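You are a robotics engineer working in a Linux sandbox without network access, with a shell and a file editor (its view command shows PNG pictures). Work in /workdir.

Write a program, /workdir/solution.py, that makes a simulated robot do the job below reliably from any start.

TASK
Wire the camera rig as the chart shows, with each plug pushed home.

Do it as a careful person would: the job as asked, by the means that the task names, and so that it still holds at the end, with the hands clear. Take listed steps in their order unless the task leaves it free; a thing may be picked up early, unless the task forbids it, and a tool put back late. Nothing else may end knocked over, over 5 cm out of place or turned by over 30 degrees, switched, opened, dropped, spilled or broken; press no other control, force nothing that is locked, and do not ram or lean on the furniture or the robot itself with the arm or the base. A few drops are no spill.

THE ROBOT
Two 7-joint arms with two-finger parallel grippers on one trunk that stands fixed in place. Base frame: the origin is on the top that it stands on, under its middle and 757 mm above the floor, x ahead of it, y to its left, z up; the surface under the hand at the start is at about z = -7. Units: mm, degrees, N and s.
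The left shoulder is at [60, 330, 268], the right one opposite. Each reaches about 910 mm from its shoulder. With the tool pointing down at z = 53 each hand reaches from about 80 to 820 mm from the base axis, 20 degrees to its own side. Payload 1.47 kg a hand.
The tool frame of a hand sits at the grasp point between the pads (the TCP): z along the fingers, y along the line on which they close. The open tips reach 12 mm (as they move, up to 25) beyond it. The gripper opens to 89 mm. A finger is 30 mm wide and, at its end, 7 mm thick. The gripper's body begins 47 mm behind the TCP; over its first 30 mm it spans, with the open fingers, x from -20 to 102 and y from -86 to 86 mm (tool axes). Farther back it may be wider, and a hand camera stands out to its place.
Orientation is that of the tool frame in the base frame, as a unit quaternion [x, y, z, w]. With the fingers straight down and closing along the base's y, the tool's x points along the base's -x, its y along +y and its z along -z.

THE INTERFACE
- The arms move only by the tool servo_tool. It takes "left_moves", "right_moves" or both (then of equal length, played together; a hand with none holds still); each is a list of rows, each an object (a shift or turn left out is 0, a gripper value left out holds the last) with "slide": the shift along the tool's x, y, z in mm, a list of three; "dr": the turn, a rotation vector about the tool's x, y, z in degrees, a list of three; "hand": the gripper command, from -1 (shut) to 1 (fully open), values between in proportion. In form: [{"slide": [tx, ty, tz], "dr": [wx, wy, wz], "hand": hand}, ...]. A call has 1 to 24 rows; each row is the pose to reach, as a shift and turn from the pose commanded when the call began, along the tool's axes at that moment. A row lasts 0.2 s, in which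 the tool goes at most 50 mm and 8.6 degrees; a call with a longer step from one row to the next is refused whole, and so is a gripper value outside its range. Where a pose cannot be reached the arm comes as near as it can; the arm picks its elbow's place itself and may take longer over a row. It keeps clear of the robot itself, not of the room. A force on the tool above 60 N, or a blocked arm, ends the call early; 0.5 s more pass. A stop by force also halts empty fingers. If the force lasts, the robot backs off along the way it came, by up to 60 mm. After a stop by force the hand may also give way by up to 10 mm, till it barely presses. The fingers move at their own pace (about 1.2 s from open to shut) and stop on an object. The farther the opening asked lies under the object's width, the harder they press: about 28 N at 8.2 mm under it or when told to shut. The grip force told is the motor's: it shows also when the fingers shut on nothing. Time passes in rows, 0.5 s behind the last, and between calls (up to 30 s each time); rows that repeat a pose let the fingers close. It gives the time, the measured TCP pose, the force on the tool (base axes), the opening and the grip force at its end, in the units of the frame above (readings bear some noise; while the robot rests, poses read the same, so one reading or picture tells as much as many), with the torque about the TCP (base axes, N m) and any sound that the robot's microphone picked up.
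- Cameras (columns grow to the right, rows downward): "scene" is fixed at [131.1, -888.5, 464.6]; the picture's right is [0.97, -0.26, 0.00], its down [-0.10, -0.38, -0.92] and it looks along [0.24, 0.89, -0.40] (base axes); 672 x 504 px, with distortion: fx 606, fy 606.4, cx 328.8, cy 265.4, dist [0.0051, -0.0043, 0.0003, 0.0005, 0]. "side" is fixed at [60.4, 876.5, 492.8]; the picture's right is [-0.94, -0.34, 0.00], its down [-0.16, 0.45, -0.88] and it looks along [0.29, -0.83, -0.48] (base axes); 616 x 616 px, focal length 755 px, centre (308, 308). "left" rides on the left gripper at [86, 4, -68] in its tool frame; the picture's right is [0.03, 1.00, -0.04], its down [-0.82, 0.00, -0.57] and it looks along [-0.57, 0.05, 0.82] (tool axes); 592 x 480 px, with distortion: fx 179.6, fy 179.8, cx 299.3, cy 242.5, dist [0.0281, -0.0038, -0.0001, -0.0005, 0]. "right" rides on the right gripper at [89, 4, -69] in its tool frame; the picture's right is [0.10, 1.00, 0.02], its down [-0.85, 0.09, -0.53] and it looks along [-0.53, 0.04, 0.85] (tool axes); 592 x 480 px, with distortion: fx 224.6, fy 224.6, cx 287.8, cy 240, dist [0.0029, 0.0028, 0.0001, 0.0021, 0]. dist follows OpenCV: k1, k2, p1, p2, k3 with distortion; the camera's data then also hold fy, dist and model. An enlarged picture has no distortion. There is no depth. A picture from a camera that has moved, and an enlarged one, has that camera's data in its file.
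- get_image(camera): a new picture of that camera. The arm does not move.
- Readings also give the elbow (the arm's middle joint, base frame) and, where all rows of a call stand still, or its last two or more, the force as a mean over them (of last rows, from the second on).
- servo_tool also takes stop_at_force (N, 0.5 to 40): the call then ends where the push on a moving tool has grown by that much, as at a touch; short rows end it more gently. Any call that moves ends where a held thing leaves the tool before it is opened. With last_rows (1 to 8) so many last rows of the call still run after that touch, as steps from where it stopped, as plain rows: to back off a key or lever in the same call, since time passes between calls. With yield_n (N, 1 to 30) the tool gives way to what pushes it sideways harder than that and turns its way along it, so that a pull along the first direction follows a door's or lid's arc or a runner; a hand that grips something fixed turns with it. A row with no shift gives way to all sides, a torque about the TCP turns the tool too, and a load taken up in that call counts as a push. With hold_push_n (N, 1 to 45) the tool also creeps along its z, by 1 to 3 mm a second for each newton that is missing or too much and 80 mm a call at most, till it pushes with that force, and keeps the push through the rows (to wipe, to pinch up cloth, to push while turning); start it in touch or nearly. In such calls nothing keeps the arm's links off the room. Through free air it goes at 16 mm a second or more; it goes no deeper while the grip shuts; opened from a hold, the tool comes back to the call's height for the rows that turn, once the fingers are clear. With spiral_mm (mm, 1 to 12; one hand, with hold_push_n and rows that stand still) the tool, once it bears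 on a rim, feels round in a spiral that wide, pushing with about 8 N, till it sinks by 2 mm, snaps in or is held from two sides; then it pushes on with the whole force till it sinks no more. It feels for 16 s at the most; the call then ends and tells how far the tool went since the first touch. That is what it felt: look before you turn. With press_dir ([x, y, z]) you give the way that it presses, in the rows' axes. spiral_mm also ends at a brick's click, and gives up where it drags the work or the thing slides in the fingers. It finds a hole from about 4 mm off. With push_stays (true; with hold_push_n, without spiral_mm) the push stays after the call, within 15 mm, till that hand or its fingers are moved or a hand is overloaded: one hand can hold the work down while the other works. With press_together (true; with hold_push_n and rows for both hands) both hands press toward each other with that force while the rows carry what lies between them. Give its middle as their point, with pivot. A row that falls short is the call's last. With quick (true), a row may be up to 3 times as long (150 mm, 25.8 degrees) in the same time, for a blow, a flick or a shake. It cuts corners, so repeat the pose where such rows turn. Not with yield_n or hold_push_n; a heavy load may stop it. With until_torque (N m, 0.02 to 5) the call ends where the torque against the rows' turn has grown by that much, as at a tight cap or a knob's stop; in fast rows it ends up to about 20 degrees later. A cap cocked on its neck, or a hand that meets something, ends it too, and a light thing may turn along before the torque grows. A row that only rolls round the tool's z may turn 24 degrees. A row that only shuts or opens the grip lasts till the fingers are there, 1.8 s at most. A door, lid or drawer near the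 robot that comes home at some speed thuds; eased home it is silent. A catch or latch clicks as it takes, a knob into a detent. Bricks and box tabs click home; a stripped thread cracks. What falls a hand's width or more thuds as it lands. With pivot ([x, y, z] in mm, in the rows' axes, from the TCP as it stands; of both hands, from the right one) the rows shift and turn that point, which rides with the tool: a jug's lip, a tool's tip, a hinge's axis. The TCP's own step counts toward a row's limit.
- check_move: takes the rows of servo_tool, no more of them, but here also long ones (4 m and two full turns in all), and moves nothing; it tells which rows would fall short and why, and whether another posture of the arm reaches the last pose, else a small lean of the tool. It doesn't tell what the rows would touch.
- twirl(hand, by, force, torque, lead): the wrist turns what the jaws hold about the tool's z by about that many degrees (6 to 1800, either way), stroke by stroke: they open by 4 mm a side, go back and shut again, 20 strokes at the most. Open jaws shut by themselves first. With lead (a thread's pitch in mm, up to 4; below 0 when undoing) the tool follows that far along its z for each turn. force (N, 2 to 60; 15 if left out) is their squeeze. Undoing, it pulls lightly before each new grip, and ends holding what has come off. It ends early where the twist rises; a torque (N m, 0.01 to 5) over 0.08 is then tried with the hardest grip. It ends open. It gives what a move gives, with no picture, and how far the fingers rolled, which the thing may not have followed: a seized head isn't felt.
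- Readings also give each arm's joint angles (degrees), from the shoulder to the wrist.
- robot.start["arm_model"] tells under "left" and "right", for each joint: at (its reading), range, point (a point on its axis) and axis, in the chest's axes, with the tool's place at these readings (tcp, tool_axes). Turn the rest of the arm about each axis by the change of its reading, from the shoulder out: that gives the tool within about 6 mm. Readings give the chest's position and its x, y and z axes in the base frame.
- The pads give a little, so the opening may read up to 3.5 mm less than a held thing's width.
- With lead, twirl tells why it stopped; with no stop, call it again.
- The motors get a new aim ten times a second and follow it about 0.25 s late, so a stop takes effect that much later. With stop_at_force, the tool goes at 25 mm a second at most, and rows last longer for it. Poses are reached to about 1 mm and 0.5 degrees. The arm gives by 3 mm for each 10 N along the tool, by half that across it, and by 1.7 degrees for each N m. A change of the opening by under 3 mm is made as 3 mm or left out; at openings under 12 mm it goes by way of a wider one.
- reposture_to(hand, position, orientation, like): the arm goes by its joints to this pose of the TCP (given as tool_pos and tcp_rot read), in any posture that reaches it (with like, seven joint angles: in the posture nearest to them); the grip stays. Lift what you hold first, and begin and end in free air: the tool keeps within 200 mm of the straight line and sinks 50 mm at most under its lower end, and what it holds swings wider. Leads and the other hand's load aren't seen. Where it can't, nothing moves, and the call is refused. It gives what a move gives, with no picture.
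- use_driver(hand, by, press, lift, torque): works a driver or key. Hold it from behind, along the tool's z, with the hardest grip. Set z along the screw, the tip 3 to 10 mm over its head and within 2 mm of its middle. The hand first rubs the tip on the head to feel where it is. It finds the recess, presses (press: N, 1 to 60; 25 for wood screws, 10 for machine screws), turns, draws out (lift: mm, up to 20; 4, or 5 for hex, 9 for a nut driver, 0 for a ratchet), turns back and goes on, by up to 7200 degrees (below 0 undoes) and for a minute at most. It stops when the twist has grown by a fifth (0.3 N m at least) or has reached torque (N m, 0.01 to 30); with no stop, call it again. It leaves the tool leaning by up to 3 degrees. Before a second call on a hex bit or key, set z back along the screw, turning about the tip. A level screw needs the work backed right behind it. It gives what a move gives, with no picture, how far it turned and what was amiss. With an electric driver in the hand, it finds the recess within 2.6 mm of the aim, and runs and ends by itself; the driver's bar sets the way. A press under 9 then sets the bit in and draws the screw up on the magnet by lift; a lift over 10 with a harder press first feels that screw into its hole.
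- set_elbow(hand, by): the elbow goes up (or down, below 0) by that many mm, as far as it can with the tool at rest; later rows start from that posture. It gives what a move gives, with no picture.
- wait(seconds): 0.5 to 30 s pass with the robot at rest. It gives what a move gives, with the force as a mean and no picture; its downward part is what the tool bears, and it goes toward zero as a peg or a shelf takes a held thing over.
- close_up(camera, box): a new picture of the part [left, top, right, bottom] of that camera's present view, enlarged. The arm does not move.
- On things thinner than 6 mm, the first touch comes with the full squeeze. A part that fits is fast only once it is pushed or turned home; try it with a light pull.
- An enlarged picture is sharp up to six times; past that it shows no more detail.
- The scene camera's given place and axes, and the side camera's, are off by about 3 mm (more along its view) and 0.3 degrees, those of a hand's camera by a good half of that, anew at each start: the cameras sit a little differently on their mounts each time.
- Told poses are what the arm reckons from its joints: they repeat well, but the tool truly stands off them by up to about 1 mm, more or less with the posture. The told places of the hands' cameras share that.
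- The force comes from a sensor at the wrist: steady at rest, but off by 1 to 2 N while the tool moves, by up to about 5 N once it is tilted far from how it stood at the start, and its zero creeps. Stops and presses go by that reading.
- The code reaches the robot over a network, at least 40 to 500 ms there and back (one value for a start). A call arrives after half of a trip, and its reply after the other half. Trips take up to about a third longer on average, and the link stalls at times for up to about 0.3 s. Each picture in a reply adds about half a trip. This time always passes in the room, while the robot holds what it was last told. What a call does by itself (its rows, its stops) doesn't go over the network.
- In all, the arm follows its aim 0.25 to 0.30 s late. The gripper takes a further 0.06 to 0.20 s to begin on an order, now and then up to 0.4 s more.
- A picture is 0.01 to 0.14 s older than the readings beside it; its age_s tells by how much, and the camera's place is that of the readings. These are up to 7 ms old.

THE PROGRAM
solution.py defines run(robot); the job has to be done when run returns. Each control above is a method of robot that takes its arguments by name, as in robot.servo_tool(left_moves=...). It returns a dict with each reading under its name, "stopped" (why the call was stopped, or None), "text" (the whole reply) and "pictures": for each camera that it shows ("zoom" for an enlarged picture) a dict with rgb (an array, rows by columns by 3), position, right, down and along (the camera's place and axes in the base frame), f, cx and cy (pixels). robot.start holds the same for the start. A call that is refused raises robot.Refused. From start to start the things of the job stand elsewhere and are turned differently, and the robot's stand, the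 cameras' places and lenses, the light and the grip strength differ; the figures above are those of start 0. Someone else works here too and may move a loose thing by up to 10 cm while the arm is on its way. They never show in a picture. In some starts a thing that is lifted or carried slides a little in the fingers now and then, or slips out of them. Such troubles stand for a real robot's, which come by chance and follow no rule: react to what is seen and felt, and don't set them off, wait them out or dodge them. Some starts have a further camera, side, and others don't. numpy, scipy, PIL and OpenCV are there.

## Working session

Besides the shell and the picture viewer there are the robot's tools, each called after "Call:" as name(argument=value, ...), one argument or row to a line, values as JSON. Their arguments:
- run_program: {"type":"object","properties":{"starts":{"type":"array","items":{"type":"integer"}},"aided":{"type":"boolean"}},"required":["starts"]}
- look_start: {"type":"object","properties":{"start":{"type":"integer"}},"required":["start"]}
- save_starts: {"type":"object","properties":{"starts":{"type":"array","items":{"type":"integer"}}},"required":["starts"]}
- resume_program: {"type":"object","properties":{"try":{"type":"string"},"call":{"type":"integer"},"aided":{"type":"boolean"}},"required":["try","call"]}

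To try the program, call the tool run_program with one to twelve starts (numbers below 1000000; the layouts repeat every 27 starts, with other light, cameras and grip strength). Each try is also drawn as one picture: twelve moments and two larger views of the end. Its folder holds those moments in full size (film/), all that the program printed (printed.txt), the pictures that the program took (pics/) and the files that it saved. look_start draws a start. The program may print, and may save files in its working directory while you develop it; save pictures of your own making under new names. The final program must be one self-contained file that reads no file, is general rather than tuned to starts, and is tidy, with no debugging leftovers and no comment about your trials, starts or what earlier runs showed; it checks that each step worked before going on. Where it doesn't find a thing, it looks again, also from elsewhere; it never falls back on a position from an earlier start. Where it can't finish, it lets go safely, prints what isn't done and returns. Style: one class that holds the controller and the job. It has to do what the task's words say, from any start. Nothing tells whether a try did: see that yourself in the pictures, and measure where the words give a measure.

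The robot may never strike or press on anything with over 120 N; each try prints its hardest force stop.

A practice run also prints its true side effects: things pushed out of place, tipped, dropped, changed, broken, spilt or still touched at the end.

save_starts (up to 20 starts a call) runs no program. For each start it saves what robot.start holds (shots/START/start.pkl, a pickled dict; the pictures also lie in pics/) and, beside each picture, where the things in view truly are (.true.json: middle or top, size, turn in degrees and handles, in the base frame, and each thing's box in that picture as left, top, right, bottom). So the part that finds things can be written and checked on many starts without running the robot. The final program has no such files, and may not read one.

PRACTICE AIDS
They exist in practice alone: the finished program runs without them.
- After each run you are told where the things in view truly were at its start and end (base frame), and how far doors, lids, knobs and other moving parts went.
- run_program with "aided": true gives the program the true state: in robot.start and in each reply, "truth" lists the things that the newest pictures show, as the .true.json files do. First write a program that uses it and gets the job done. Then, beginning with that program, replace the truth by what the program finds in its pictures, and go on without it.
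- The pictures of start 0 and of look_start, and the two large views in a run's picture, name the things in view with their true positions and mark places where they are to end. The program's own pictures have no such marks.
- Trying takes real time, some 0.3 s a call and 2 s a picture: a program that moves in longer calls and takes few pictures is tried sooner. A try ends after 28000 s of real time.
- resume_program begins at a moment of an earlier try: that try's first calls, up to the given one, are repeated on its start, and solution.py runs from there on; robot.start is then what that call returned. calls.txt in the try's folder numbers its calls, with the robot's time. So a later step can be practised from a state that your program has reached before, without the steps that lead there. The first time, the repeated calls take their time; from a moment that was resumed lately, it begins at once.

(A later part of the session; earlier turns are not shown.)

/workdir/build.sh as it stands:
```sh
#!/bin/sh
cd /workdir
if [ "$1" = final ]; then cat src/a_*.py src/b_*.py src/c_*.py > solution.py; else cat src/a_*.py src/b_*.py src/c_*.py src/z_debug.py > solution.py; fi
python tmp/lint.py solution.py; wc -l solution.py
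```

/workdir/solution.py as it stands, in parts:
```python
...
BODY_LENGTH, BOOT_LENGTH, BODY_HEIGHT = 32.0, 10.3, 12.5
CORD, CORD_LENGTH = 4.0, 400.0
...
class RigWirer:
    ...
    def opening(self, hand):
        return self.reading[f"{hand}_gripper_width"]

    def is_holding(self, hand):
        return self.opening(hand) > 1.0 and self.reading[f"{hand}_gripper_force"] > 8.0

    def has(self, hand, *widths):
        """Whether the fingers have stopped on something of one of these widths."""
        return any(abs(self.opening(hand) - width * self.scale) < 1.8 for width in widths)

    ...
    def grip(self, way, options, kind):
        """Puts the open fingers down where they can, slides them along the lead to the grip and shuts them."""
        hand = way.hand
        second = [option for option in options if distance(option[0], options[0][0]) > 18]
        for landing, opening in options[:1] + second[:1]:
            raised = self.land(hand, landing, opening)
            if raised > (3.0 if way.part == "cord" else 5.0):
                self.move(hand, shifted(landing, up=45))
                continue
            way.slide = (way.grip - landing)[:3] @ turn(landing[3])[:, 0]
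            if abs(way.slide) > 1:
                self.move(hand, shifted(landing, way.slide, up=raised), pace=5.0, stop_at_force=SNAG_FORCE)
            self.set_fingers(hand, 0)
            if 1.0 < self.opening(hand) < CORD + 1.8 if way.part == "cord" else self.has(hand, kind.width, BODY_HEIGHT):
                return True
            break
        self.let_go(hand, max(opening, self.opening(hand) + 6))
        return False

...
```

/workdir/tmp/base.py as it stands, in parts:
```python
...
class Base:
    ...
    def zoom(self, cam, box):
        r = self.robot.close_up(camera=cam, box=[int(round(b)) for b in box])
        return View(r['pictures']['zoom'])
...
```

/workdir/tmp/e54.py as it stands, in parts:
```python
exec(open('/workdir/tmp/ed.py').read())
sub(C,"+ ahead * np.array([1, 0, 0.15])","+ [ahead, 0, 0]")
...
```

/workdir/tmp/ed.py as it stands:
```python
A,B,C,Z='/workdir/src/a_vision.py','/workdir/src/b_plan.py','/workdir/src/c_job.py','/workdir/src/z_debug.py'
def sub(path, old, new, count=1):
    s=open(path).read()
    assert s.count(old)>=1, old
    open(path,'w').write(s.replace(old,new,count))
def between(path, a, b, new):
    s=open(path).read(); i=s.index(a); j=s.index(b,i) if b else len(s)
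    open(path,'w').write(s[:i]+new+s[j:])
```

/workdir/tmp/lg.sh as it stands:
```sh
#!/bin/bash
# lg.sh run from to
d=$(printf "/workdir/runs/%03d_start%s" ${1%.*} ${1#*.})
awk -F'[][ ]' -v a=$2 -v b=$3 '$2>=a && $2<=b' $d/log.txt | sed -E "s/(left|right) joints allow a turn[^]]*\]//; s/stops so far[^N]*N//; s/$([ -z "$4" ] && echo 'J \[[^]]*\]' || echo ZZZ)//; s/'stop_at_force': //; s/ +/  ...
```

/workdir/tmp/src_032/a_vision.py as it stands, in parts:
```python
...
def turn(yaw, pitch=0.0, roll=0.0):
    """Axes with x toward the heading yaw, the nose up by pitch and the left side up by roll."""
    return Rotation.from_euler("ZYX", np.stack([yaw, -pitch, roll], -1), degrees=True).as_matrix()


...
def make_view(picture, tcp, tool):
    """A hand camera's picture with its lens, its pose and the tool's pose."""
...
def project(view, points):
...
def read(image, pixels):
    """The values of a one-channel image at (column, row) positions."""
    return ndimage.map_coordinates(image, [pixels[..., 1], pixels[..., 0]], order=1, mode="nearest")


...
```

```bash
cd /workdir && grep -h "REFUSED\|EXC" runs/02[5-9]*/log.txt runs/03*/log.txt | cut -c1-200; sed -n 130,548p src/a_vision.py
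```

```text
[91 183] REFUSED reposture_to it found no way there; nothing moved
        vector += across @ origin
    return np.linalg.solve(matrix, vector)


# ----------------------------------------------------------------------------------- cameras

def make_view(picture, tcp, tool):
    """A hand camera's picture with its lens, its pose and the tool's pose."""
    return Record(
        rgb=np.asarray(picture["rgb"]),
        position=np.array(picture["position"], float),
        axes=np.array([picture["right"], picture["down"], picture["along"]], float),
        focal=np.array([picture["f"], picture.get("fy", picture["f"])], float),
        centre=np.array([picture["cx"], picture["cy"]], float),
        dist=np.array(picture.get("dist", np.zeros(5)), float),
        tcp=tcp,
        tool=tool,
    )


def remount(view, error):
    """The view with its camera shifted and turned by six numbers in the tool's axes."""
    fixed = Record(**vars(view))
    fixed.position = view.position + view.tool @ error[:3]
    fixed.axes = view.axes @ Rotation.from_rotvec(view.tool @ error[3:], degrees=True).as_matrix().T
    return fixed


def project(view, points):
    local = (np.asarray(points, float) - view.position) @ view.axes.T
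    flat = np.clip(local[..., :2] / np.maximum(local[..., 2:], 1e-3), -2.2, 2.2)
    if view.dist.any():
        k1, k2, p1, p2, k3 = view.dist
        x, y = flat[..., 0], flat[..., 1]
        r = np.minimum(x * x + y * y, 5.0)
        gain = 1 + r * (k1 + r * (k2 + r * k3))
        flat = np.stack([x * gain + 2 * p1 * x * y + p2 * (r + 2 * x * x),
                         y * gain + p1 * (r + 2 * y * y) + 2 * p2 * x * y], -1)
    return flat * view.focal + view.centre


def read(image, pixels):
    """The values of a one-channel image at (column, row) positions."""
    return ndimage.map_coordinates(image, [pixels[..., 1], pixels[..., 0]], order=1, mode="nearest")


def rectify(view, points):
    """The colours at a grid of points, and which of the points show above the finger tips."""
    pixels = project(view, points).astype(np.float32)
    height, width = view.rgb.shape[:2]
    seen = np.all((pixels > 1) & (pixels < [width - 2, height - 2]), axis=-1)
    rays = (points - view.position) @ view.tool
    eye = (view.position - view.tcp) @ view.tool
    seen &= rays[..., 0] * (TIP_REACH + 2 - eye[2]) > (FINGER_WIDTH / 2 + 2 - eye[0]) * rays[..., 2]
    return cv2.remap(view.rgb.astype(np.float32), pixels[..., 0], pixels[..., 1], cv2.INTER_LINEAR), seen


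def mount_error(view, opening):
    """How far the camera is off its given pose, from the open fingers' outline; None if unclear."""
    edges = []
    for side in (-1, 1):
        pad = side * opening / 2
        edges += [([15.0, pad + side * 7.1, z], [0, side, 0], [0, 0, 1]) for z in np.linspace(-3, 7, 8)]
        edges += [([15.0, pad + side * y, 9.66], [0, 0, 1], [0, 1, 0]) for y in np.linspace(3.6, 6, 5)]
        edges += [([x, pad, 10.65], [0, -side, 0], [1, 0, 0]) for x in np.linspace(-9, 9, 10)]
        edges += [([-15.47, pad, z], [0, -side, 0], [0, 0, 1]) for z in np.linspace(-14, 4, 8)]
    points, outward, along = (np.array(part, float) @ view.tool.T for part in zip(*edges))
    points += view.tcp
    light = cv2.GaussianBlur(view.rgb.astype(np.float32).mean(-1) + 20, (0, 0), 0.7)

    shifts = lattice(*[span(6.75, 0.75)] * 3)
    moved = points - (shifts @ view.tool.T)[:, None]
    ratio = read(light, project(view, moved + 0.8 * outward)) / read(light, project(view, moved - 0.8 * outward))
    error = np.r_[shifts[np.minimum(np.log(ratio), 0.7).mean(1).argmax()], 0, 0, 0]

    def misfit(trial, found, normal):
        off = ((project(remount(view, trial), points) - found) * normal).sum(1)
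        return np.r_[off / 0.4, trial[:3] / 2.0, trial[3:] / 0.2]

    for reach in (1.5, 0.8):
        fixed, steps = remount(view, error), span(reach, 0.05)
        profiles = read(light, project(fixed, points[:, None] + steps[:, None] * outward[:, None]))
        slope = ndimage.gaussian_filter1d(profiles, 3, axis=1, order=1, mode="nearest")
        found = project(fixed, points + steps[slope.argmax(1), None] * outward)
        normal = (project(fixed, points + along) - project(fixed, points))[:, ::-1] * [1, -1]
        normal /= np.linalg.norm(normal, axis=1, keepdims=True)
        fit = least_squares(misfit, error, loss="soft_l1", args=(found, normal))
        error = fit.x
    return error if np.percentile(np.abs(fit.fun[:-6]), 70) < 1.5 else None


# ------------------------------------------------------------------------------------ the rig

def rough_rig(views):
    """Finds the dark controller between two pale devices from above: (score, face's middle, yaw)."""
    step, best = 3.0, (-np.inf, None, None)
    ahead, left = np.meshgrid(np.arange(270, 750, step), np.arange(-620, 620, step), indexing="ij")

    def patch(image, depth, offset, half_depth, half_width):
        mean = cv2.blur(image, (int(2 * half_width / step) | 1, int(2 * half_depth / step) | 1))
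        return np.roll(mean, (-round(depth / step), -round(offset / step)), (0, 1))

    for yaw in span(24, 1.0):
        points = np.stack([ahead, left, np.full_like(ahead, 63.0)], -1) @ turn(yaw).T
        total, count = np.zeros(ahead.shape, np.float32), np.zeros(ahead.shape, np.float32)
        for view in views:
            colours, seen = rectify(view, points)
            light = np.log(colours.mean(-1) + 5)
            total += (light - np.median(light[seen])) * seen
            count += seen
        light = total / np.maximum(count, 1)
        score = 0.3 * (patch(light, -35, 0, 10, 130) + patch(light, 85, 0, 10, 130)) - patch(light, 33, 0, 33, 128)
        for place in DEVICE_PLACES[2:4]:
            score += 0.3 * patch(light, 35, place, 35, 37) - 0.1 * patch(light, 85, place, 10, 37)
        score, points = score[15:-35, 90:-90], points[15:-35, 90:-90]
        at = np.unravel_index(score.argmax(), score.shape)
        if score[at] > best[0]:
            best = (float(score[at]), points[at] * [1, 1, 0], float(yaw))
    return best


def chart_colours(view, strip):
    """The leads' colours in the chart's rows, from a strip of points down its middle; None if unclear."""
    colours, _ = rectify(view, strip)
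    r, g, b = np.log((colours + 8.0) / (np.median(colours, axis=(0, 1)) + 8.0)).mean(1).T
    tints = ndimage.gaussian_filter1d([r - 2 * g + b, g - np.maximum(r, b), b - np.maximum(r, g)], 2)
    red, green, blue = tints.argmax(1)
    if tints.max(1).min() < 0.15 or green <= red:
        return None
    row = round(3 * (blue - red) / (green - red))
    upper, lower = ("blue", "white") if row == 1 else ("white", "blue")
    return ("red", upper, "black", "green", lower, "yellow") if row in (1, 4) else None


def socket_match(view, middle, axes, kind, dark_face, reach, step):
    """How well a socket's hole and rim match at each place on the face within reach (across, up)."""
    margin = [int((size / 2 + 3.6) / step) for size in kind.hole]
    y, z = np.meshgrid(*[np.arange(-n, n + 1) * step for n in margin])
    if kind.round:
        outside = np.hypot(y, z) - kind.hole[0] / 2
    else:
        outside = np.maximum(np.abs(y) - kind.hole[0] / 2, np.abs(z) - kind.hole[1] / 2)
    rim, face = (0.5 + 0.5 * np.tanh((outside - edge) / 0.35) for edge in (0.0, 0.7))
    y, z = np.meshgrid(*[np.arange(-n - round(r / step), n + round(r / step) + 1) * step
                         for n, r in zip(margin, reach)])
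    colours, _ = rectify(view, middle + np.stack([0 * y, y, z], -1) @ axes.T)
    image, pattern = (colours.mean(-1), rim - 0.85 * face) if dark_face else (colours.max(-1), rim + 0.15 * face)
    return cv2.matchTemplate(image, pattern.astype(np.float32), cv2.TM_CCOEFF_NORMED)


def find_socket(view, guess, axes, kind, dark_face, reach):
    """The socket's middle on the face through guess, and how well it matches. axes bear the scale."""
    step = 0.1 if reach < 5 else 0.2
    match = socket_match(view, guess, axes, kind, dark_face, (reach, reach), step)
    row, column = np.unravel_index(match.argmax(), match.shape)
    offset = np.array([0, column - match.shape[1] // 2, row - match.shape[0] // 2]) * step
    return guess + axes @ offset, float(match.max())


def find_port_row(view, middle, axes):
    """Rough places of the controller's six sockets on a face that is only roughly known."""
    step = 0.4
    matches = [cv2.dilate(socket_match(view, middle, axes, kind, True, (160, 36), step), np.ones((5, 5)))
               for kind in SOCKET_KINDS]
    best, places = -np.inf, None
    for stretch, slant in lattice(1 + span(0.14, 0.01), span(0.05, 0.01)):
        offsets = np.outer(PORT_PLACES, [0, stretch, slant])
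        total = sum(np.roll(match, (-round(z / step), -round(y / step)), (0, 1))
                    for match, (_, y, z) in zip(matches, offsets))
        if total.max() > best:
            best = total.max()
            row, column = np.unravel_index(total.argmax(), total.shape)
            places = offsets + np.array([0, column - total.shape[1] // 2, row - total.shape[0] // 2]) * step
    return middle + places @ axes.T


def fit_ports(views, origin, yaw):
    """Triangulates the controller's sockets: their places, the rig's yaw and scale; None if unclear."""
    scale = 1.0
    guesses = [find_port_row(view, origin + SOCKET_HEIGHT * UP, turn(yaw)) for view in views]
    for _ in range(3):
        found = [[find_socket(view, place, turn(yaw) * scale, kind, True, 3.0)
                  for place, kind in zip(places, SOCKET_KINDS)] for view, places in zip(views, guesses)]
        points = np.array([intersect([(view.position, row[k][0]) for view, row in zip(views, found)])
                           for k in range(len(SOCKET_KINDS))])
        middle = points.mean(0)
        line = PORT_PLACES @ (points - middle) / (PORT_PLACES @ PORT_PLACES)
        scale, yaw = float(np.linalg.norm(line)), heading(line) - 90.0
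        guesses = [middle + np.outer(PORT_PLACES, line)] * len(views)
    quality = np.median([match for row in found for _, match in row])
    if quality < 0.6 or np.abs(points - guesses[0]).max() > 1.0 or abs(scale - 1) > 0.1:
        return None
    return Record(places=guesses[0], yaw=yaw, scale=scale)


def fit_device_socket(views, guess, axes, kind):
    """Triangulates a device's socket near guess; None if unclear."""
    found = [find_socket(view, guess, axes, kind, False, 8.0) for view in views]
    place = intersect([(view.position, point) for view, (point, _) in zip(views, found)])
    return place if min(match for _, match in found) > 0.45 and np.linalg.norm(place - guess) < 7 else None


# ---------------------------------------------------------------------------------- the leads

def colour_shares(rgb, mat):
    """For each lead, a number that is 0 for the mat, in shade too, and 1 for the lead's colour."""
    r, g, b = np.moveaxis(np.log((rgb + 8.0) / (mat + 8.0)), -1, 0)
    light, strength, hue = (r + g + b) / 3, np.hypot(r - g, g - b), np.degrees(np.arctan2(g - b, r - g))
    shares = {colour: ramp(strength / full, 0.3, 0.65) * ramp(np.abs(wrap(hue - middle)), off + 12, off)
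              for colour, (middle, off, full) in TINTS.items()}
    off_grey = strength * np.abs(np.sin(np.radians(hue - GREY_HUE)))
    grey = ramp(r - b, 0.07, 0.16) * ramp(strength, 0.55, 0.42) * ramp(off_grey, 0.23, 0.15)
    dark = ramp(r - b, -0.02, 0.06) * ramp(strength, 0.5, 0.38) * ramp(light, -0.55, -0.8)
    shares["white"] = grey * ramp(light, -0.05, 0.2)
    shares["black"] = np.maximum(grey * ramp(light, -0.2, -0.5), dark)
    return shares


def mat_extent(colours, seen, step):
    """Which cells of a view from above lie within the edges of the mat."""
    logs = np.log(cv2.blur(colours, (5, 5)) + 8.0)
    blueness = logs[..., 2] - logs[..., 0]
    like_mat = seen & (np.abs(blueness - np.median(blueness[seen][::7])) < 0.1)
    solid = cv2.findNonZero(cv2.morphologyEx(like_mat.astype(np.uint8), cv2.MORPH_OPEN, np.ones([int(8 / step)] * 2)))
    hull = cv2.fillConvexPoly(np.zeros(seen.shape, np.uint8), cv2.convexHull(solid), 1)
    return seen & (cv2.erode(hull | ~seen, np.ones((3, 3))) > 0)


def make_plan(views, origin, yaw, depth, across, step, is_mat):
    """A view from straight above of the level through origin, with each lead's share of each cell."""
    x, y = np.meshgrid(np.arange(*depth, step), np.arange(*across, step))
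    points = origin + np.stack([x, y, 0 * x], -1) @ turn(yaw).T
    plan = Record(corner=points[0, 0], axes=turn(yaw), step=step, points=points, eye=views[0].position,
                  shares={colour: np.zeros(x.shape, np.float32) for colour in PLUGS})
    on_mat = is_mat(points)
    for view in views:
        colours, seen = rectify(view, points)
        seen &= on_mat
        if seen.sum() * step ** 2 < 2500:
            continue
        seen = mat_extent(colours, seen, step)
        colours[~seen] = np.median(colours[seen][::7], axis=0)
        small = cv2.resize(colours, None, fx=step / 3, fy=step / 3, interpolation=cv2.INTER_AREA)
        small = cv2.medianBlur(np.pad(small, ((20, 20), (20, 20), (0, 0)), "reflect").astype(np.uint8), 41)
        mat = cv2.resize(cv2.blur(small.astype(np.float32), (5, 5))[20:-20, 20:-20], x.shape[::-1])
        for colour, share in colour_shares(cv2.GaussianBlur(colours, (0, 0), 0.7), mat).items():
            plan.shares[colour][seen] = share[seen]
    plan.ridges = {colour: cv2.GaussianBlur(share, (0, 0), 1.0 / step) for colour, share in plan.shares.items()}
    plan.leads = np.max(list(plan.ridges.values()), axis=0)
    return plan


def cells(plan, points):
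    """(column, row) in a plan of points in the base frame."""
    return (points[..., :2] - plan.corner[:2]) @ plan.axes[:2, :2] / plan.step


def placed(poses, outline):
    """The points of an outline (ahead, left) at a pose (x, y, heading), or at each of many."""
    angle = np.radians(poses[..., 2:3])
    cos, sin = np.cos(angle), np.sin(angle)
    return np.stack([poses[..., 0:1] + cos * outline[:, 0] - sin * outline[:, 1],
                     poses[..., 1:2] + sin * outline[:, 0] + cos * outline[:, 1]], -1)


def erase(image, plan, pose, back, front, half_width):
    """Clears a rectangle at a pose (x, y, heading) in an image of the plan."""
    corners = np.array([[back, -half_width], [back, half_width], [front, half_width], [front, -half_width]])
    cv2.fillConvexPoly(image, cells(plan, placed(pose, corners)).round().astype(np.int32), 0)


def plug_pattern(kind, scale):
    """Points round a plug's middle, and weights that add up to about 1.3 where it lies."""
    half, side = BODY_LENGTH / 2, kind.width / 2
    parts = [
        (lattice(np.linspace(1 - half, half - 1, 11), np.linspace(0.9 - side, side - 0.9, 5)), 1.0),
        (lattice(-half - np.arange(2, 21, 2), [-1, 1]), 0.35),
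        (lattice(np.linspace(2 - half, half - 2, 8), [-side - 1.5, side + 1.5]), -0.3),
        (lattice(-half - np.array([4, 7, 10]), [-5.2, 5.2]), -0.25),
        (lattice(half + np.array([1.5, 3.5, 7, 12, 17]), [-4, -1.3, 1.3, 4]), -0.4),
    ]
    weights = np.concatenate([np.full(len(points), weight / len(points)) for points, weight in parts])
    return np.concatenate([points for points, _ in parts]) * scale, weights


def find_plugs(plan, colour, scale):
    """The plugs of that colour in a plan, best first, each with its body's middle and its heading."""
    share, kind, plugs = plan.shares[colour].copy(), PLUGS[colour], []
    outline, weights = plug_pattern(kind, scale)

    def scores(poses):
        return read(share, cells(plan, placed(poses, outline))) @ weights

    stride = max(1, round(2.0 / plan.step))
    for _ in range(4):
        bulk = cv2.GaussianBlur(share, (0, 0), 5.0 / plan.step)[::stride, ::stride].ravel()
        thickest = np.argsort(-bulk)[:600]
        seeds = plan.points[::stride, ::stride].reshape(-1, 3)[thickest[bulk[thickest] > 0.5], :2]
        if not len(seeds):
            break
        trials = np.concatenate([np.c_[seeds, np.full(len(seeds), angle)] for angle in range(0, 360, 10)])
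        pose = trials[scores(trials).argmax()]
        for step in (1.0, 0.5, 0.25):
            trials = pose + lattice(span(2 * step, step), span(2 * step, step), span(6 * step, 2 * step))
            fits = scores(trials)
            pose = trials[fits > fits.max() - 0.004].mean(0)
        if fits.max() < 0.75:
            break
        erase(share, plan, pose, -BODY_LENGTH / 2 - 2, BODY_LENGTH / 2 + 2, kind.width / 2 + 0.5)
        erase(share, plan, pose, -BODY_LENGTH / 2 - BOOT_LENGTH - 4, 0, 4.5)
        plugs.append(Record(colour=colour, pose=make_pose([*pose[:2], plan.corner[2]], wrap(pose[2])),
                            score=float(fits.max()), plan=plan))
    return sorted(plugs, key=lambda plug: -plug.score)


def plug_parts(kind, scale):
    """Points that span a plug's body, boot, pin and first bit of cord, round the body's middle."""
    bearings = np.radians(np.arange(7.5, 360, 15))
    circle = np.c_[np.cos(bearings), np.sin(bearings)]

    def ring(x, size, is_round):
        half = np.broadcast_to(size, 2) / 2
        radius = half[0] if is_round else 1.0
        return np.c_[np.full(len(circle), x), circle * radius + np.sign(circle) * (half - radius)]

    end, body, pin = BODY_LENGTH / 2, np.array([kind.width, BODY_HEIGHT]), np.array(kind.hole) - 0.75
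    parts = [
        [ring(side * (end - back), body - 2 + 2 * back, kind.round) for side in (-1, 1) for back in (0, 1)],
        [ring(-end, 7.9, True), ring(-end - BOOT_LENGTH, 5.2, True)],
        [ring(end + kind.pin - back, pin - (back == 0) * 1.5 * kind.round, kind.round) for back in (0, 1, kind.pin)],
        [ring(-end, CORD, True), ring(-end - 3 * BOOT_LENGTH, CORD, True)],
    ]
    return [np.concatenate(rings) * scale for rings in parts]


def plug_outline(view, kind, scale, middle, axes):
    """Points of a plug, in its own frame, that make its outline in a view, and their outward ways."""
    hulls, points, normals = [], [], []
    for part in plug_parts(kind, scale):
        pixels = project(view, middle + part @ axes.T).astype(np.float32)
        order = cv2.convexHull(pixels, returnPoints=False)[:, 0]
        hulls.append((part[np.r_[order, order[0]]], pixels[np.r_[order, order[0]]]))
    per_mm = view.focal[0] / ((middle - view.position) @ view.axes[2])
    body, boot, pin, cord = hulls
    for (corners, pixels), covers in ((body, [boot, cord]), (boot, [body, cord]), (pin, [body])):
        run = np.r_[0, np.cumsum(np.linalg.norm(np.diff(pixels, axis=0), axis=1))]
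        for at in np.arange(0.1, run[-1], 0.8 * per_mm):
            k = np.searchsorted(run, at) - 1
            part, way = (at - run[k]) / (run[k + 1] - run[k]), pixels[k + 1] - pixels[k]
            normal = np.array([way[1], -way[0]]) / np.linalg.norm(way) * per_mm
            outside = (pixels[k] + part * way + 0.7 * normal).tolist()
            if all(cv2.pointPolygonTest(other, outside, False) < 0 for _, other in covers):
                points.append(corners[k] + part * (corners[k + 1] - corners[k]))
                normals.append(normal)
    return np.array(points), np.array(normals)


def edge_meter(view, middle, axes):
    """A function that tells how strong a thing's edges are at pixels of a view, to the mat or to anything."""
    logs = np.log(cv2.GaussianBlur(view.rgb.astype(np.float32), (0, 0), 1.0) + 8.0)
    images = [logs.mean(-1), 2 * (logs[..., 0] - logs[..., 1]), 2 * (logs[..., 1] - logs[..., 2])]
    behind = project(view, middle + lattice(np.arange(-55, -18, 3), span(40, 3), [0]) @ axes.T)
    light = read(images[0], behind)
    images = [image - np.median(read(image, behind)[light >= np.percentile(light, 25)]) for image in images]
    solid = np.maximum(ramp(np.hypot(*images[1:]), 0.1, 0.36), ramp(images[0], -0.8, -1.2))

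    def contrast(at, outward, reach, to_mat):
        step = sum((read(image, at + reach * outward) - read(image, at - reach * outward)) ** 2 for image in images)
        inside, outside = read(solid, at - 0.8 * outward), read(solid, at + 0.8 * outward)
        return np.sqrt(step) * ramp(inside - outside * to_mat, 0.1, 0.45)

    return contrast


def fit_plug(views, kind, scale, guess, trials, doubt, held=False):
    """Fits a plug's outline to the edges in the views; the sides of a held plug don't count.

    trials are rough changes of the guessed pose to start from, in its own axes; doubt is how far
    each of the six may well be off. Gives the pose, the change and the share of the outline seen.
    """
    base = turn(*guess[3:])
    meters = [edge_meter(view, guess[:3], base) for view in views]

    def moved(change):
        return guess[:3] + change[..., :3] @ base.T, base @ turn(*change[..., 3:].T)

    def outline(view, change):
        points, normals = plug_outline(view, kind, scale, *moved(change))
        shank = np.abs(points[:, 0] / scale - (BODY_LENGTH + kind.pin) / 2) < kind.pin / 2 - 3
        keep = ~(held & (shank | (np.abs(points[:, 1]) > kind.width / 2 * scale - 1.2)))
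        return points[keep], normals[keep], np.abs(points[keep, 0] / scale - BODY_LENGTH / 2) > 1.1

    def pixels(view, points, change):
        middle, axes = moved(change)
        return project(view, middle[..., None, :] + points @ np.swapaxes(axes, -1, -2))

    def misfit(change, edges):
        offs = [((pixels(edge.view, edge.points, change) - edge.found) * edge.normals).sum(1)
                / (edge.normals ** 2).sum(1) for edge in edges]
        return np.concatenate([edge.weight * np.arctan(off / 0.5) for edge, off in zip(edges, offs)] + [change / doubt])

    rough = -0.003 * ((trials / doubt) ** 2).sum(1)
    for view, contrast in zip(views, meters):
        points, normals, to_mat = (part[::2] for part in outline(view, trials.mean(0)))
        rough += ramp(contrast(pixels(view, points, trials), normals, 0.7, to_mat), 0.1, 0.4).mean(1)
    change = trials[rough.argmax()]
    for reach in (1.5, 1.0, 0.6):
        edges, steps = [], span(reach, 0.05)
        for view, contrast in zip(views, meters):
            points, normals, to_mat = outline(view, change)
            lines = pixels(view, points, change)[:, None] + steps[:, None] * normals[:, None]
            profiles = ndimage.gaussian_filter1d(contrast(lines, normals[:, None], 0.3, to_mat[:, None]), 2, axis=1)
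            best = profiles.argmax(1)
            edges.append(Record(view=view, points=points, normals=normals, found=lines[np.arange(len(best)), best],
                                weight=ramp(profiles.max(1), 0.08, 0.25), near=np.abs(steps[best]) < 0.5))
        change = least_squares(misfit, change, args=(edges,), max_nfev=15).x
    middle, axes = moved(change)
    return Record(pose=make_pose(middle, *angles(axes)), change=change,
                  seen=float(np.mean([(edge.weight * edge.near).mean() for edge in edges])))
```

```bash
cd /workdir && ls runs/032_start411/pics | head -40 | tr '\n' ' '; cat runs/032_start411/pics/$(ls runs/032_start411/pics | grep json | sed -n 9p) | head -c 600; echo; tmp/lg.sh 32.411 1 40 | cut -c1-110 | head -30; cat tmp/ends.py
```

```text
000_left.json 000_left.png 000_right.json 000_right.png 000_scene.json 000_scene.png 000_side.json 000_side.png 003_left.json 003_left.png 004_right.json 004_right.png 007_zoom.json 007_zoom.png 009_zoom.json 009_zoom.png 013_zoom.json 013_zoom.png 015_zoom.json 015_zoom.png 018_zoom.json 018_zoom.png 021_zoom.json 021_zoom.png 023_zoom.json 023_zoom.png 027_zoom.json 027_zoom.png 030_zoom.json 030_zoom.png 032_zoom.json 032_zoom.png 035_zoom.json 035_zoom.png 037_zoom.json 037_zoom.png 038_zoom.json 038_zoom.png 042_zoom.json 042_zoom.png {"position": [310.0, -113.9, 310.8], "right": [-0.3198, 0.9467, -0.0408], "down": [0.486, 0.2008, 0.8506], "along": [0.8134, 0.2521, -0.5242], "f": 572.2, "cx": 339.4, "cy": -16.7, "age_s": 0.043}
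[1 2] . l 4 [440.2 180.0 350.3] F [0.5 0.3 0.5] w 88.7 0.0 
[2 4] . r 6 [440.2 -180.3 350.0] F [-0.3 0.2 -0.5] w 88.7 0.0 
[5 7] . l 6 [284.6 124.8 200.1] F [-1.3 -0.5 -1.4] w 88.7 0.0 
[7 9] . r 6 [410.1 -340.1 200.3] F [0.2 -0.2 0.9] w 88.7 0.0 
[9 13] . r 12 [278.9 -589.2 281.4] F [0.0 -0.1 0.2] w 88.7 0.0 
[10 16] . l 8 [415.3 -90.9 288.9] F [0.5 0.8 0.5] w 88.7 0.1 
[11 16] < read_chart True
[12 18] . l 6 [446.4 -127.2 95.6] F [1.0 0.6 1.3] w 88.7 0.1 
[14 20] . l 3 [418.4 -22.6 94.6] F [0.4 1.0 0.8] w 88.7 0.1 
[16 23] . l 5 [369.5 148.9 88.4] F [1.2 1.1 0.6] w 88.7 0.0 
[18 25] . l 3 [342.0 254.8 90.3] F [0.7 0.9 0.5] w 88.7 0.0 
[20 29] . l 12 [279.9 590.0 279.5] F [-0.3 0.2 0.3] w 88.7 0.1 
[21 32] . r 16 [419.0 -40.5 86.5] F [0.0 0.9 -1.1] w 88.7 0.1 
[23 35] . r 3 [449.4 -146.7 89.1] F [-0.2 0.6 -1.2] w 88.7 0.2 
[25 39] . r 5 [490.7 -316.4 87.9] F [-0.3 0.7 -1.2] w 88.7 0.1 
[27 41] . r 3 [519.0 -421.8 88.1] F [0.1 0.6 -1.1] w 88.7 0.2 
[29 44] . r 12 [395.7 -150.3 372.9] F [-0.4 0.0 0.3] w 88.7 0.0 
[32 49] . r 13 [280.7 -590.9 277.5] F [-0.1 -0.5 -0.2] w 88.7 0.0 
[33 53] . l 13 [323.0 140.6 372.7] F [-0.6 -0.2 -0.5] w 88.7 0.1 
[35 53] < choose_order [green blue red black white yellow]
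[35 53] > wire [green]
[36 59] . l 13 [279.8 588.9 283.2] F [0.0 0.4 -0.3] w 88.7 0.0 
[37 63] . r 13 [398.1 -151.2 373.8] F [0.1 -0.5 0.6] w 88.7 0.0 
[39 63] < search [{colour=green pose=[ 421.6 -319.8 -0.5 -27.1 0. 0. ] score=1.32} {colour=green pose=[ 394.5 
[39 63] > plug_in [{colour=green pose=[ 394.5 -253.5 -0.5 36.3 0. 0. ] score=1.29} {name=LAN colour=green plac
[40 66] . r 7 [387.6 -258.9 142.6] F [-0.3 0.2 0.1] w 88.7 0.1 
import sys,glob,cv2,numpy as np
exec(open('/workdir/tmp/dev.py').read())
ims=[]
for d in sys.argv[1:]:
    fs=sorted(glob.glob(d+'/pics/*zoom.png'),key=lambda f:int(f.split('/')[-1].split('_')[0]))[-12:]
    for f in fs[::-1]:
        im=cv2.imread(f); im=np.clip(im*min(2.5,100/im.mean()),0,255).astype(np.uint8)[::-1,::-1].copy()
        ims.append(im)
sheet('/workdir/tmp/a.png',ims,6,230,200)
```

```bash
cd /workdir && cat > tmp/t61.py <<'EOF'
import sys,glob,json,pickle,cv2,numpy as np
exec(open('src/a_vision.py').read())
def load(f):
    j=json.load(open(f[:-4]+'.json')); j['rgb']=cv2.imread(f)
    return make_view(j,np.zeros(3),np.eye(3))
ims=[]
for d in sorted(glob.glob('runs/030_start4*')+glob.glob('runs/032*')):
    r=pickle.load(open(d+'/ev.pkl','rb'))[0]['rig']
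    R=turn(r.yaw)
    z,y=np.meshgrid(np.arange(420,110,-2.0),np.arange(300,-300,-2.0),indexing='ij')
    P=r.origin+np.stack([80+0.35*z,y,z],-1)@R.T
    parts=[]
    best=None
    for n in ('scene','side'):
        try: v=load(f'{d}/pics/000_{n}.png')
        except Exception: continue
        face=-((v.position-r.origin)@R)[0]
        if best is None or face>best[0]: best=(face,v)
    v=best[1]
    px=project(v,P).astype(np.float32); a=cv2.remap(v.rgb,px[...,0],px[...,1],cv2.INTER_CUBIC)
    fs=sorted(glob.glob(d+'/pics/*zoom.png'),key=lambda f:int(f.split('/')[-1].split('_')[0]))
    v=load(fs[3])
    z,y=np.meshgrid(np.arange(62,5,-0.9),np.linspace(135,-135,300),indexing='ij')
    px=project(v,r.origin+np.stack([0*z,y,z],-1)@R.T).astype(np.float32); b=cv2.remap(v.rgb,px[...,0],px[...,1],cv2.INTER_CUBIC)
    im=np.vstack([a,np.clip(b*2.0,0,255).astype(np.uint8)]); cv2.putText(im,d[-3:],(2,12),0,0.45,(0,255,255)); ims.append(im)
cv2.imwrite('tmp/a.png',np.vstack([np.hstack(ims[i:i+5]) for i in range(0,20,5)]))
EOF
python tmp/t61.py
```

```text
(no output)
```

View /workdir/tmp/a.png

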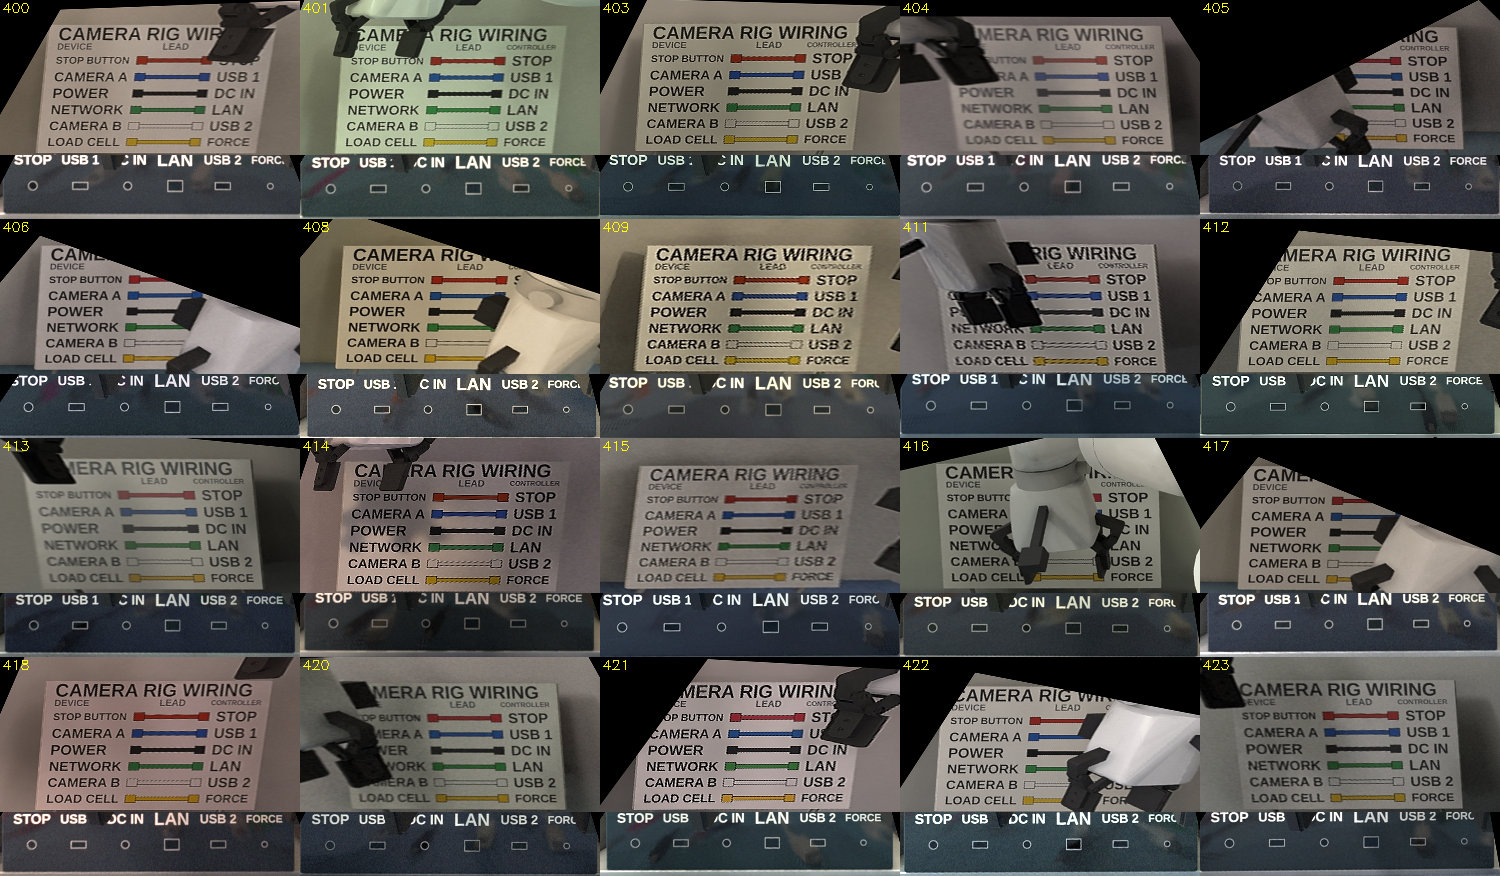

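```bash
cd /workdir && cat > tmp/e.py <<'EOF'
exec(open('tmp/ed.py').read())
sub(C, '''            if 1.0 < self.opening(hand) < CORD + 1.8 if way.part == "cord" else self.has(hand, kind.width, BODY_HEIGHT):
''', '''            on_cord = self.is_holding(hand) and self.opening(hand) < CORD + 1.8
            if on_cord if way.part == "cord" else self.has(hand, kind.width, BODY_HEIGHT):
''')
EOF
python tmp/e.py && ./build.sh final && cp -r src tmp/src_033 && grep -n "open(\|truth\|pickle\|print(" solution.py; python -c "
import random; random.seed(7)
L=list(range(27)); random.shuffle(L); L+= [2,3,5,14,19,23,24,4,17]
print([27*random.randrange(40,37000)+l for l in L]); print(L)"
```

```text
1574 solution.py
1555:            print(f"A step was broken off: {error}")
1570:        print(f"Not done: no plug is home in {', '.join(missing)}." if missing else "All twelve plugs are home.")
[702981, 88808, 392277, 83492, 986074, 236734, 513527, 742734, 256337, 957817, 209506, 546936, 992454, 320891, 183411, 333510, 660031, 173497, 970283, 112161, 106559, 365501, 879472, 941942, 757686, 556933, 824941, 802955, 640875, 531500, 440654, 319186, 433022, 145932, 532363, 930410]
[9, 5, 21, 8, 7, 25, 14, 18, 26, 19, 13, 24, 15, 23, 0, 6, 16, 22, 11, 3, 17, 2, 1, 20, 12, 4, 10, 2, 3, 5, 14, 19, 23, 24, 4, 17]
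```

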